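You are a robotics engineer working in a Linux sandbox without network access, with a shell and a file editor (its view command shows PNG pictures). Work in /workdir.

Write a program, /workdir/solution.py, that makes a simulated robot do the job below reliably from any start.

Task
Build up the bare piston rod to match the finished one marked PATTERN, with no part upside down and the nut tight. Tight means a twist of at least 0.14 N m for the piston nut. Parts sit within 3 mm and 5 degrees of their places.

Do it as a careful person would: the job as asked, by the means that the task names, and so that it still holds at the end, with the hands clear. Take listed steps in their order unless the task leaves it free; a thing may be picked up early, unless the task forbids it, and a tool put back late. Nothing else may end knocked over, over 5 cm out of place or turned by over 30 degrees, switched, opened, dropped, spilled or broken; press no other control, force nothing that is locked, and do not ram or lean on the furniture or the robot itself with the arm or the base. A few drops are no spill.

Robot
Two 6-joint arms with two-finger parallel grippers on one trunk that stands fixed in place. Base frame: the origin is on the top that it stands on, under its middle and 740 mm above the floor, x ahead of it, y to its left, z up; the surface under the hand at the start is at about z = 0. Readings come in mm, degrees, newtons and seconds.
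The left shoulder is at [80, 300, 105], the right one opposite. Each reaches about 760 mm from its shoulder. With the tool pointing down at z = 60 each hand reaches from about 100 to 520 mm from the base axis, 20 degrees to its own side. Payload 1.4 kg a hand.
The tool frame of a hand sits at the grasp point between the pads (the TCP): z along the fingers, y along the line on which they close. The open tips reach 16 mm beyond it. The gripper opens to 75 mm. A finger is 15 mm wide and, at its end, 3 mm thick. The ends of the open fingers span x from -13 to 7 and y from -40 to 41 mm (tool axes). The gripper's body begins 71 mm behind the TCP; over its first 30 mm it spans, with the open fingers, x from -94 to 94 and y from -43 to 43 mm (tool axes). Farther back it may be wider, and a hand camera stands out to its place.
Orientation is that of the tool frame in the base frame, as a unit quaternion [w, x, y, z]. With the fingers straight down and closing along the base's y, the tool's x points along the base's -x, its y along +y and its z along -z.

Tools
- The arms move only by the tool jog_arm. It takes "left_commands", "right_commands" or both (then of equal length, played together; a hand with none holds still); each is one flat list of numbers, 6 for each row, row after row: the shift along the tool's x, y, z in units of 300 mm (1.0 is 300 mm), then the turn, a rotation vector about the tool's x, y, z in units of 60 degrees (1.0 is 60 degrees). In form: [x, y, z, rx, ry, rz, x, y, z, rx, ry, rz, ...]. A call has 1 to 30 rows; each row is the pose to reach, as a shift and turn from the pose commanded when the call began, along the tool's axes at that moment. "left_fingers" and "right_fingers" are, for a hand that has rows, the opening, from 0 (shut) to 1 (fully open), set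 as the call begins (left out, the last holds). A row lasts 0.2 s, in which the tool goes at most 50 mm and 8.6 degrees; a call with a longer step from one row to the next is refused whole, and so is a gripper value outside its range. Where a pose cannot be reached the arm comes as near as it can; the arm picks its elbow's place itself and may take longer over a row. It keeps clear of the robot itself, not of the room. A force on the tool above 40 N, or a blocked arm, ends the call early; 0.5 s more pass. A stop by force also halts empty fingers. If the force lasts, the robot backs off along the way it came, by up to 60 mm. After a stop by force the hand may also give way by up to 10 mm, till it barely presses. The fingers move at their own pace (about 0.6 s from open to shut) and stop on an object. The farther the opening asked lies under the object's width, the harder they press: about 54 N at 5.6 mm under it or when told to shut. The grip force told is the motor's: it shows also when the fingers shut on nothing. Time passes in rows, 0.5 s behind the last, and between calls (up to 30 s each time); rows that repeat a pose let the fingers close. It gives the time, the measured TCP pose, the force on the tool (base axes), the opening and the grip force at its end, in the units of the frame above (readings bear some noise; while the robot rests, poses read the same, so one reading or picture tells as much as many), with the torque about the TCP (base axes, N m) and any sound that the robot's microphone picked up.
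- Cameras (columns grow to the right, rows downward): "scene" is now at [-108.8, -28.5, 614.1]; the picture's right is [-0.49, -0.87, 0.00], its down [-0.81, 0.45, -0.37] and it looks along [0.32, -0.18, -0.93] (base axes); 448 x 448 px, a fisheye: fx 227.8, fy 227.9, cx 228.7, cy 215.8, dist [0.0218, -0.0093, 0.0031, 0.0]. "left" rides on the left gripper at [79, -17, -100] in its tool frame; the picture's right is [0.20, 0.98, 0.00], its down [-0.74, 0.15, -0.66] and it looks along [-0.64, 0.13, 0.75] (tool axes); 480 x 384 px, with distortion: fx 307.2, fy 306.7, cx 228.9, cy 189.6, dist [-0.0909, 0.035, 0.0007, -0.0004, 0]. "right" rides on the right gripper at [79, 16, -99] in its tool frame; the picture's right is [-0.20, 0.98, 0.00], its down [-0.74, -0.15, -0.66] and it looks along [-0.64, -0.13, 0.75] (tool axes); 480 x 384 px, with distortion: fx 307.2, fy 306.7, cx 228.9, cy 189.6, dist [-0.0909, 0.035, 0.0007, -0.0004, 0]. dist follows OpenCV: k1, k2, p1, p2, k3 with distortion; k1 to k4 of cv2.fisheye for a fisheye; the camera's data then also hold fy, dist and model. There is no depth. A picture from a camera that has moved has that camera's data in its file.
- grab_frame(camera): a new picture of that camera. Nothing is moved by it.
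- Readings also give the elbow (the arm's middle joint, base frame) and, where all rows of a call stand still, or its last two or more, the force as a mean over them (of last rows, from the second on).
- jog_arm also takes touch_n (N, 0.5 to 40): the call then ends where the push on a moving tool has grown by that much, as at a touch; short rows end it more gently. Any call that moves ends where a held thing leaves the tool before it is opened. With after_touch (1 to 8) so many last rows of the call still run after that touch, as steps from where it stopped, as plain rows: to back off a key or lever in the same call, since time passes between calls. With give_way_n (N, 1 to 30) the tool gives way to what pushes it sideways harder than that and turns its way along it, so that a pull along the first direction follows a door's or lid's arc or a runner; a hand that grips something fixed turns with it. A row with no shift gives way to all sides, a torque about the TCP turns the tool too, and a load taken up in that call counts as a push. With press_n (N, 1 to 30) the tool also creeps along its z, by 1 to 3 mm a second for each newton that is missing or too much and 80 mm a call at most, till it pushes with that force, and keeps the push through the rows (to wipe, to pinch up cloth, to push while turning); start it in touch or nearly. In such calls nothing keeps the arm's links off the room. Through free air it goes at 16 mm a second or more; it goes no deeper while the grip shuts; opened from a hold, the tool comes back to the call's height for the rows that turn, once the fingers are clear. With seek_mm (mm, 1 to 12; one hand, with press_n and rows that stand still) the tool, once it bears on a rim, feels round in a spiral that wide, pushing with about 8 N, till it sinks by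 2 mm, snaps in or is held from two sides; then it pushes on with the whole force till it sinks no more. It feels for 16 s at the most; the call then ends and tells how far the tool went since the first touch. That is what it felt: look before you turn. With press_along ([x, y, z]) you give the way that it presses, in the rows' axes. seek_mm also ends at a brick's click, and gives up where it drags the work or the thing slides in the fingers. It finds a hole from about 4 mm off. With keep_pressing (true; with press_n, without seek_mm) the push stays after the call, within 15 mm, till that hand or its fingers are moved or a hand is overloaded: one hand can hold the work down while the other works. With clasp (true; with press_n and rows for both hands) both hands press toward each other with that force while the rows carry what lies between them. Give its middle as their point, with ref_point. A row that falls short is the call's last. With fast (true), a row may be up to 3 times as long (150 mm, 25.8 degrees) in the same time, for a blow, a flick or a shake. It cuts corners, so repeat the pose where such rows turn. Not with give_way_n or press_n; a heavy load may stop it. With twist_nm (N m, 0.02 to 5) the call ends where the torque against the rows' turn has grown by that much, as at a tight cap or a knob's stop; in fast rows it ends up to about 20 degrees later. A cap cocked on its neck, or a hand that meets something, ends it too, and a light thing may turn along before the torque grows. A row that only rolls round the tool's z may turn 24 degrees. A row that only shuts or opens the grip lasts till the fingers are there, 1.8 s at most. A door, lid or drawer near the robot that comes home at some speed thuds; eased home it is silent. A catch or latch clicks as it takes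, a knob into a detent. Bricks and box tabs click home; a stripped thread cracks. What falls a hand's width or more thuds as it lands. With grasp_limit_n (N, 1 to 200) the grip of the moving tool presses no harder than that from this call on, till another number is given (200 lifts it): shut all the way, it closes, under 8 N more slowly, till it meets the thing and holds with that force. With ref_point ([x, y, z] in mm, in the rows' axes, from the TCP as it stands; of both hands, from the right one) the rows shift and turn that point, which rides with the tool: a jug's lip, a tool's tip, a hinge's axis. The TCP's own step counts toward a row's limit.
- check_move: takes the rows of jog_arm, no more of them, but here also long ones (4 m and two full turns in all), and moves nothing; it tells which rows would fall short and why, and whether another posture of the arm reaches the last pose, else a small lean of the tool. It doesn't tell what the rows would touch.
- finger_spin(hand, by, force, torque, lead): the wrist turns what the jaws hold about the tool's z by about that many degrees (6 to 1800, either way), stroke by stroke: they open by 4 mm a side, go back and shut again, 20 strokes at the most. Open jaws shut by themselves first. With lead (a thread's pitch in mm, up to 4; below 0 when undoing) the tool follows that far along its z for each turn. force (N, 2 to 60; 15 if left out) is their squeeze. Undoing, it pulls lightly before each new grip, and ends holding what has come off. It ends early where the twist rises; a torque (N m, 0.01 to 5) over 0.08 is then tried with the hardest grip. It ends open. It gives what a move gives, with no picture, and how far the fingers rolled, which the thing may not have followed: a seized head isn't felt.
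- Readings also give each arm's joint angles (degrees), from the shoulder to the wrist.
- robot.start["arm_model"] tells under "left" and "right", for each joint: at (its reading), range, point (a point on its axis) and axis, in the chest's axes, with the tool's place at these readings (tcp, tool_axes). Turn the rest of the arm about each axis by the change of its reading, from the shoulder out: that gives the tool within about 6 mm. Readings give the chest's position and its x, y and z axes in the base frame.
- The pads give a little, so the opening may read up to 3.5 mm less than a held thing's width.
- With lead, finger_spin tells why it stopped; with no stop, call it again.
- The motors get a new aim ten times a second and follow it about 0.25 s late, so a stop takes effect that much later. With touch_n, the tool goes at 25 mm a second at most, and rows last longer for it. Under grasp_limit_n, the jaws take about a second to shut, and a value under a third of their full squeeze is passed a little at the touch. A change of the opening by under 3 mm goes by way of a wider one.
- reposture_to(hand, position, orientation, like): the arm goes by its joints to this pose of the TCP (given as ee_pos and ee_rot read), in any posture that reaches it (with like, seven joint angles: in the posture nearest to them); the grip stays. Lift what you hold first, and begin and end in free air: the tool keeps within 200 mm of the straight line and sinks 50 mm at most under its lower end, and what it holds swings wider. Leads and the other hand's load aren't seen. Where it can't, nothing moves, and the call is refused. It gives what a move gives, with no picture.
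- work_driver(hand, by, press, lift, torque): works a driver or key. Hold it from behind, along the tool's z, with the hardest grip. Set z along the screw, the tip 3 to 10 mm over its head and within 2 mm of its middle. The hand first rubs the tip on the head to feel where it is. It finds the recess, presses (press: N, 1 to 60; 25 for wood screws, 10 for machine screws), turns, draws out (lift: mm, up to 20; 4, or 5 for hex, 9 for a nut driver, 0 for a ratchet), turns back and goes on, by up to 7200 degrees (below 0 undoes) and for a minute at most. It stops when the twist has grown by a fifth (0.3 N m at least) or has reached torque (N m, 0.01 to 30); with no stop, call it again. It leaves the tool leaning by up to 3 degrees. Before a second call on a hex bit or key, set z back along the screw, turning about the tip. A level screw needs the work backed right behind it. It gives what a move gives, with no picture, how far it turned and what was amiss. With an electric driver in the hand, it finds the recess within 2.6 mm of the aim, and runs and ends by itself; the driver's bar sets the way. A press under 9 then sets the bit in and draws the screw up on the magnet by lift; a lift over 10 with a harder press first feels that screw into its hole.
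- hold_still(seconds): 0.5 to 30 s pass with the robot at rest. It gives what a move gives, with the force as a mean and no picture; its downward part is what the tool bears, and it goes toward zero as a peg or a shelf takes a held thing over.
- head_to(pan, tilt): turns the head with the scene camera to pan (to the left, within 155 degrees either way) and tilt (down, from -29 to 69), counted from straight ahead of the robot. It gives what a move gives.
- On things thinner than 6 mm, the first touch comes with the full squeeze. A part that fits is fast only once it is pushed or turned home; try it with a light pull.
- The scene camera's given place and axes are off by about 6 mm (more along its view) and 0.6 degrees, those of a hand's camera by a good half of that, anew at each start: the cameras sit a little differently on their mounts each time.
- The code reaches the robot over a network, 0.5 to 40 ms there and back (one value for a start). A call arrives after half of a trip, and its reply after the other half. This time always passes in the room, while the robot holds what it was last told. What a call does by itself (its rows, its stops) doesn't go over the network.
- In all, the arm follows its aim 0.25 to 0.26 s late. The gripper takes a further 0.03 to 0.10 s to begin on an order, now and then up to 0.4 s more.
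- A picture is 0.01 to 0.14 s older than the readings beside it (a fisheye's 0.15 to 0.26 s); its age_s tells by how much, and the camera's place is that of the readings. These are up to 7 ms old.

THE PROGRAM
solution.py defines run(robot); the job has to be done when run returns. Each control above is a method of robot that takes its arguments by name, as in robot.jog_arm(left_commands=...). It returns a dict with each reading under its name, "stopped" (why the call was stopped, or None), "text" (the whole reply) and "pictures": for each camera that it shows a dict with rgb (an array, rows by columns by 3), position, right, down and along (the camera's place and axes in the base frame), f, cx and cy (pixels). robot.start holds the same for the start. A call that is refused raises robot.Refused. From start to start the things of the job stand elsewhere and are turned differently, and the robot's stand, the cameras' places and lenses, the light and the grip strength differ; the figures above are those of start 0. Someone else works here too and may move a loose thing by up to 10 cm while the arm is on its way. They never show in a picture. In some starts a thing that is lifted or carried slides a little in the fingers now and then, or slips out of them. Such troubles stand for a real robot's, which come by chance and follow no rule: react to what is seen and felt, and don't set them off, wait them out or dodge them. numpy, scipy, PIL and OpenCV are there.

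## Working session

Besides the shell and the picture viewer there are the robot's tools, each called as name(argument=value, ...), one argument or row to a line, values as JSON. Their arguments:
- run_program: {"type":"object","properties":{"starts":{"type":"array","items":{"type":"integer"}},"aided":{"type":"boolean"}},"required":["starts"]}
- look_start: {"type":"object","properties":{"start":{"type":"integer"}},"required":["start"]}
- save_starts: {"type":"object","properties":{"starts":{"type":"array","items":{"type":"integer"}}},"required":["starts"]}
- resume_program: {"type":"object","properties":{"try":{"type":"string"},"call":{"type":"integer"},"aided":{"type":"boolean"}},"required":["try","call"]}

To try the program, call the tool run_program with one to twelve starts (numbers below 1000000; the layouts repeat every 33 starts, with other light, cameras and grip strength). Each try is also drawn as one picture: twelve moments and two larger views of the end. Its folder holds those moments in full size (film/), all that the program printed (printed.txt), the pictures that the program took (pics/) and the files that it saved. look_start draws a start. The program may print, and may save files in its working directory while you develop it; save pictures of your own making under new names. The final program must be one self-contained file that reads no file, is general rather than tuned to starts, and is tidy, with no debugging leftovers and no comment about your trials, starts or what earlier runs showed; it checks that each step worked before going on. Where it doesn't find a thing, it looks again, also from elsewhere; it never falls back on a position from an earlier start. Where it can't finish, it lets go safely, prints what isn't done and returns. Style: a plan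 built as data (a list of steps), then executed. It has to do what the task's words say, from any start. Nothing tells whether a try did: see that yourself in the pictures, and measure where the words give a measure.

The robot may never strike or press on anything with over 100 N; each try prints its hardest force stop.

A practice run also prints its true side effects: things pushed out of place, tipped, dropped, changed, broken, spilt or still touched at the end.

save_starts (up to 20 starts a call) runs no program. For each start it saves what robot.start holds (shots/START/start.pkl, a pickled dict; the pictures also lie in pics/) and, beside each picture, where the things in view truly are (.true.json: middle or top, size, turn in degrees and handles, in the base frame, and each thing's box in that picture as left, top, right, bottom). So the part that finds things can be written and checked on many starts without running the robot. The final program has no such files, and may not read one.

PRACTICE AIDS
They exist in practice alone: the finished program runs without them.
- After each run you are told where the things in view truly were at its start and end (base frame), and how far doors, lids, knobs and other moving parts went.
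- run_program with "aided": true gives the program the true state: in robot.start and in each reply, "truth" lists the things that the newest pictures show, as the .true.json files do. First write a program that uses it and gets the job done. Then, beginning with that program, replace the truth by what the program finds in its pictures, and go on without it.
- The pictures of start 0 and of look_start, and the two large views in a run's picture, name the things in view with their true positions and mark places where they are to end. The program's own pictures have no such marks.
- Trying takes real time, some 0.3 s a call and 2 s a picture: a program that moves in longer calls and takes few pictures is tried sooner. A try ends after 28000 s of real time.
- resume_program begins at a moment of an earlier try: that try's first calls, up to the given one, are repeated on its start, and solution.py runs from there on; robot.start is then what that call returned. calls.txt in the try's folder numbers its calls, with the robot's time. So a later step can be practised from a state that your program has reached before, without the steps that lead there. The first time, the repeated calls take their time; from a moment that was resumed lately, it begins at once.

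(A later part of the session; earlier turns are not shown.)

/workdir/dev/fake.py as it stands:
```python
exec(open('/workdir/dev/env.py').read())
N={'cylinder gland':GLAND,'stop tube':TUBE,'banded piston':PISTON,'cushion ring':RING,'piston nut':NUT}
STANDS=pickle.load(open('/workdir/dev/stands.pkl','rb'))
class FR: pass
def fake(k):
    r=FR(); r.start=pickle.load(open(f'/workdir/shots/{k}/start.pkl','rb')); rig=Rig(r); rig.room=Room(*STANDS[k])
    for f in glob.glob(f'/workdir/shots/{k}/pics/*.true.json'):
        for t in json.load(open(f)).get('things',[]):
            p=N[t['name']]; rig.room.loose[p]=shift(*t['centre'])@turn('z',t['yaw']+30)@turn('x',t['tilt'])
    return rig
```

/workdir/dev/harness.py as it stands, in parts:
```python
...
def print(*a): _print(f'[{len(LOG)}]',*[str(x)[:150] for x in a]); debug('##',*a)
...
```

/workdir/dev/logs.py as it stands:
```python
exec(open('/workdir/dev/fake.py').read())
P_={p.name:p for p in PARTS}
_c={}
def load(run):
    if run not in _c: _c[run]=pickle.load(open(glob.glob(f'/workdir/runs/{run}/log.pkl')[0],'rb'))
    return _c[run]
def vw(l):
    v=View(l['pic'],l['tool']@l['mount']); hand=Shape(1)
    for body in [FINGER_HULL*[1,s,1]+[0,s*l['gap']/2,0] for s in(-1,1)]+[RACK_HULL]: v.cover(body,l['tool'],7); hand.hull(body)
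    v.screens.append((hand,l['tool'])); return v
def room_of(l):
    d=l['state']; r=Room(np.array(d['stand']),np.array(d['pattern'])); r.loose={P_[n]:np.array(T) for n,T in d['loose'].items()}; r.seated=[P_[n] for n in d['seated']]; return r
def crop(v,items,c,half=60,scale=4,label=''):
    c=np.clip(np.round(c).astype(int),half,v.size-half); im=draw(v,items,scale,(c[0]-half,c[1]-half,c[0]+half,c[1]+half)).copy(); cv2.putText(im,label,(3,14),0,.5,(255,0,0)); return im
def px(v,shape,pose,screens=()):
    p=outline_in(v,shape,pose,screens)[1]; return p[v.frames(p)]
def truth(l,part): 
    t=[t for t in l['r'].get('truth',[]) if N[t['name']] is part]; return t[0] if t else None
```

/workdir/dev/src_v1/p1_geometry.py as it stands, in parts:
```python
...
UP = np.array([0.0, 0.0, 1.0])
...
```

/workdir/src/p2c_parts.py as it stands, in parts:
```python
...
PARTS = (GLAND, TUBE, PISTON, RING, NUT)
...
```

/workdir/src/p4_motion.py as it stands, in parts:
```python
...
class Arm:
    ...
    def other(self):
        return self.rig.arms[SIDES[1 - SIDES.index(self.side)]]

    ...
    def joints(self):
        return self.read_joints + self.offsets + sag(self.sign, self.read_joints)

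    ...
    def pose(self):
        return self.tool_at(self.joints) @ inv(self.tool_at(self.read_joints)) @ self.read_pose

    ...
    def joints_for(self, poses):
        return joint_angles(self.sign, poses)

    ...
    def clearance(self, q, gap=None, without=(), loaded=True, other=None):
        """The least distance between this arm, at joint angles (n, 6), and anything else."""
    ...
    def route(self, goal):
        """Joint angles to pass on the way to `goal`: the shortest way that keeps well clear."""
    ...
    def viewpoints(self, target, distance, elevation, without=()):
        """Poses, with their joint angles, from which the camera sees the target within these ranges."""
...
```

View /workdir/dev/m.png

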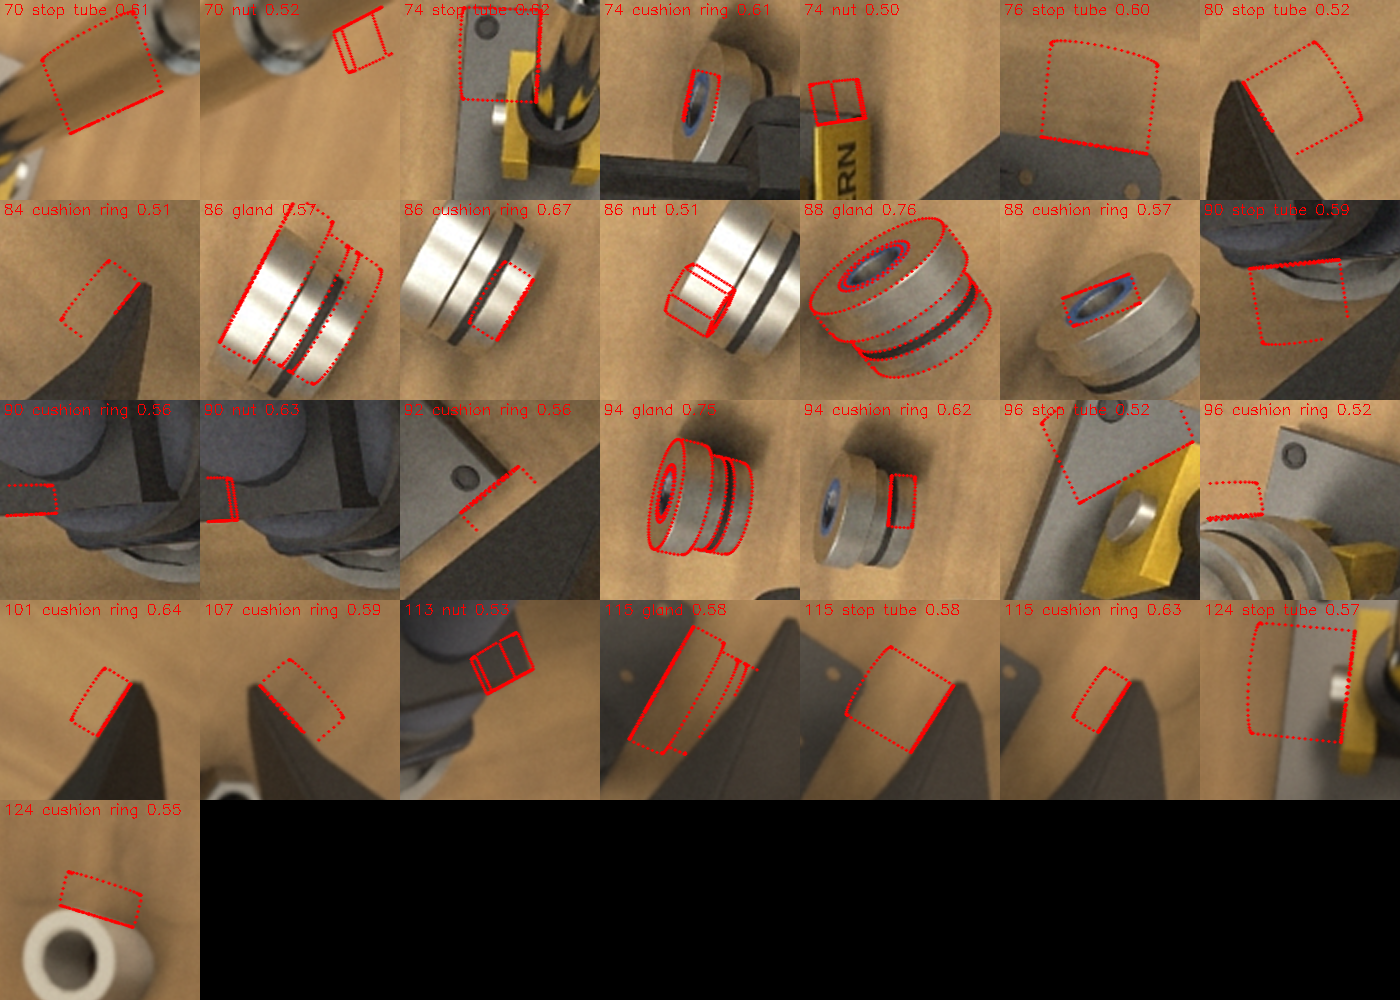

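```bash
cd /workdir && cat >> dev/logs.py <<'E'
def rig_at(run,n):
    """offline rig as it stood after call n"""
    L=load(run); rig=fake(1); d=[l for l in L[:n] if 'state' in l][-1]['state']
    rig.state=[l['r'] for l in L[:n] if l['r'] and 'clock' in l['r']][-1]; rig.room=room_of(dict(state=d))
    for s,a in rig.arms.items():
        e=d['arms'][s]; a.mount,a.offsets,a.part,a.held=np.array(e['mount']),np.array(e['offsets']),P_.get(e['part']),np.array(e['held'])
    return rig
def debug(*a): print(*a)
E
cat > dev/t41.py <<'E'
exec(open('/workdir/dev/logs.py').read())
for run,n,tgt in(('016_start44',99,[(170,470,15),(20,470,15),(20,290,15),(20,-470,15),(20,100,15)]),('016_start36',26,None)):
    rig=rig_at(run,n); arm=rig.arms['right']; print(run,arm.joints.round(),arm.clearance(arm.joints[None]),arm.pose[:3,3].round(),arm.other.pose[:3,3].round())
    for t in tgt or [rig.room.stand[:3,3]+70*UP]:
        poses,q=arm.viewpoints(np.array(t,float),(200,260),(50,110) if tgt else (25,90),PARTS); bad=[]
        for j in range(min(len(q),4 if tgt else 25)):
            t0=time.time()
            try: arm.route(q[j]); r='ok'
            except Trouble: r='FAIL'; print(t,q[j].round(),r,round(time.time()-t0,1),arm.clearance(q[j][None]))
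    try: arm.route(arm.joints_for(arm.rest)); print('park ok')
    except Trouble: print('park FAIL')
E
time python dev/t41.py
```

```text
016_start44 [ 12.   9. 104.  64.  67.  73.] [35.15] [ 341. -135.  116.] [230. 417. 249.]
(20, 100, 15) [66. 29. 88. 70. 48. 60.] FAIL 3.1 [48.61]
park ok
016_start36 [  77.   22.   91.   65.  135. -101.] [38.54] [287.  38. 150.] [233. 418. 250.]
park ok
real	0m12.275s
user	0m11.762s
sys	0m0.577s
```

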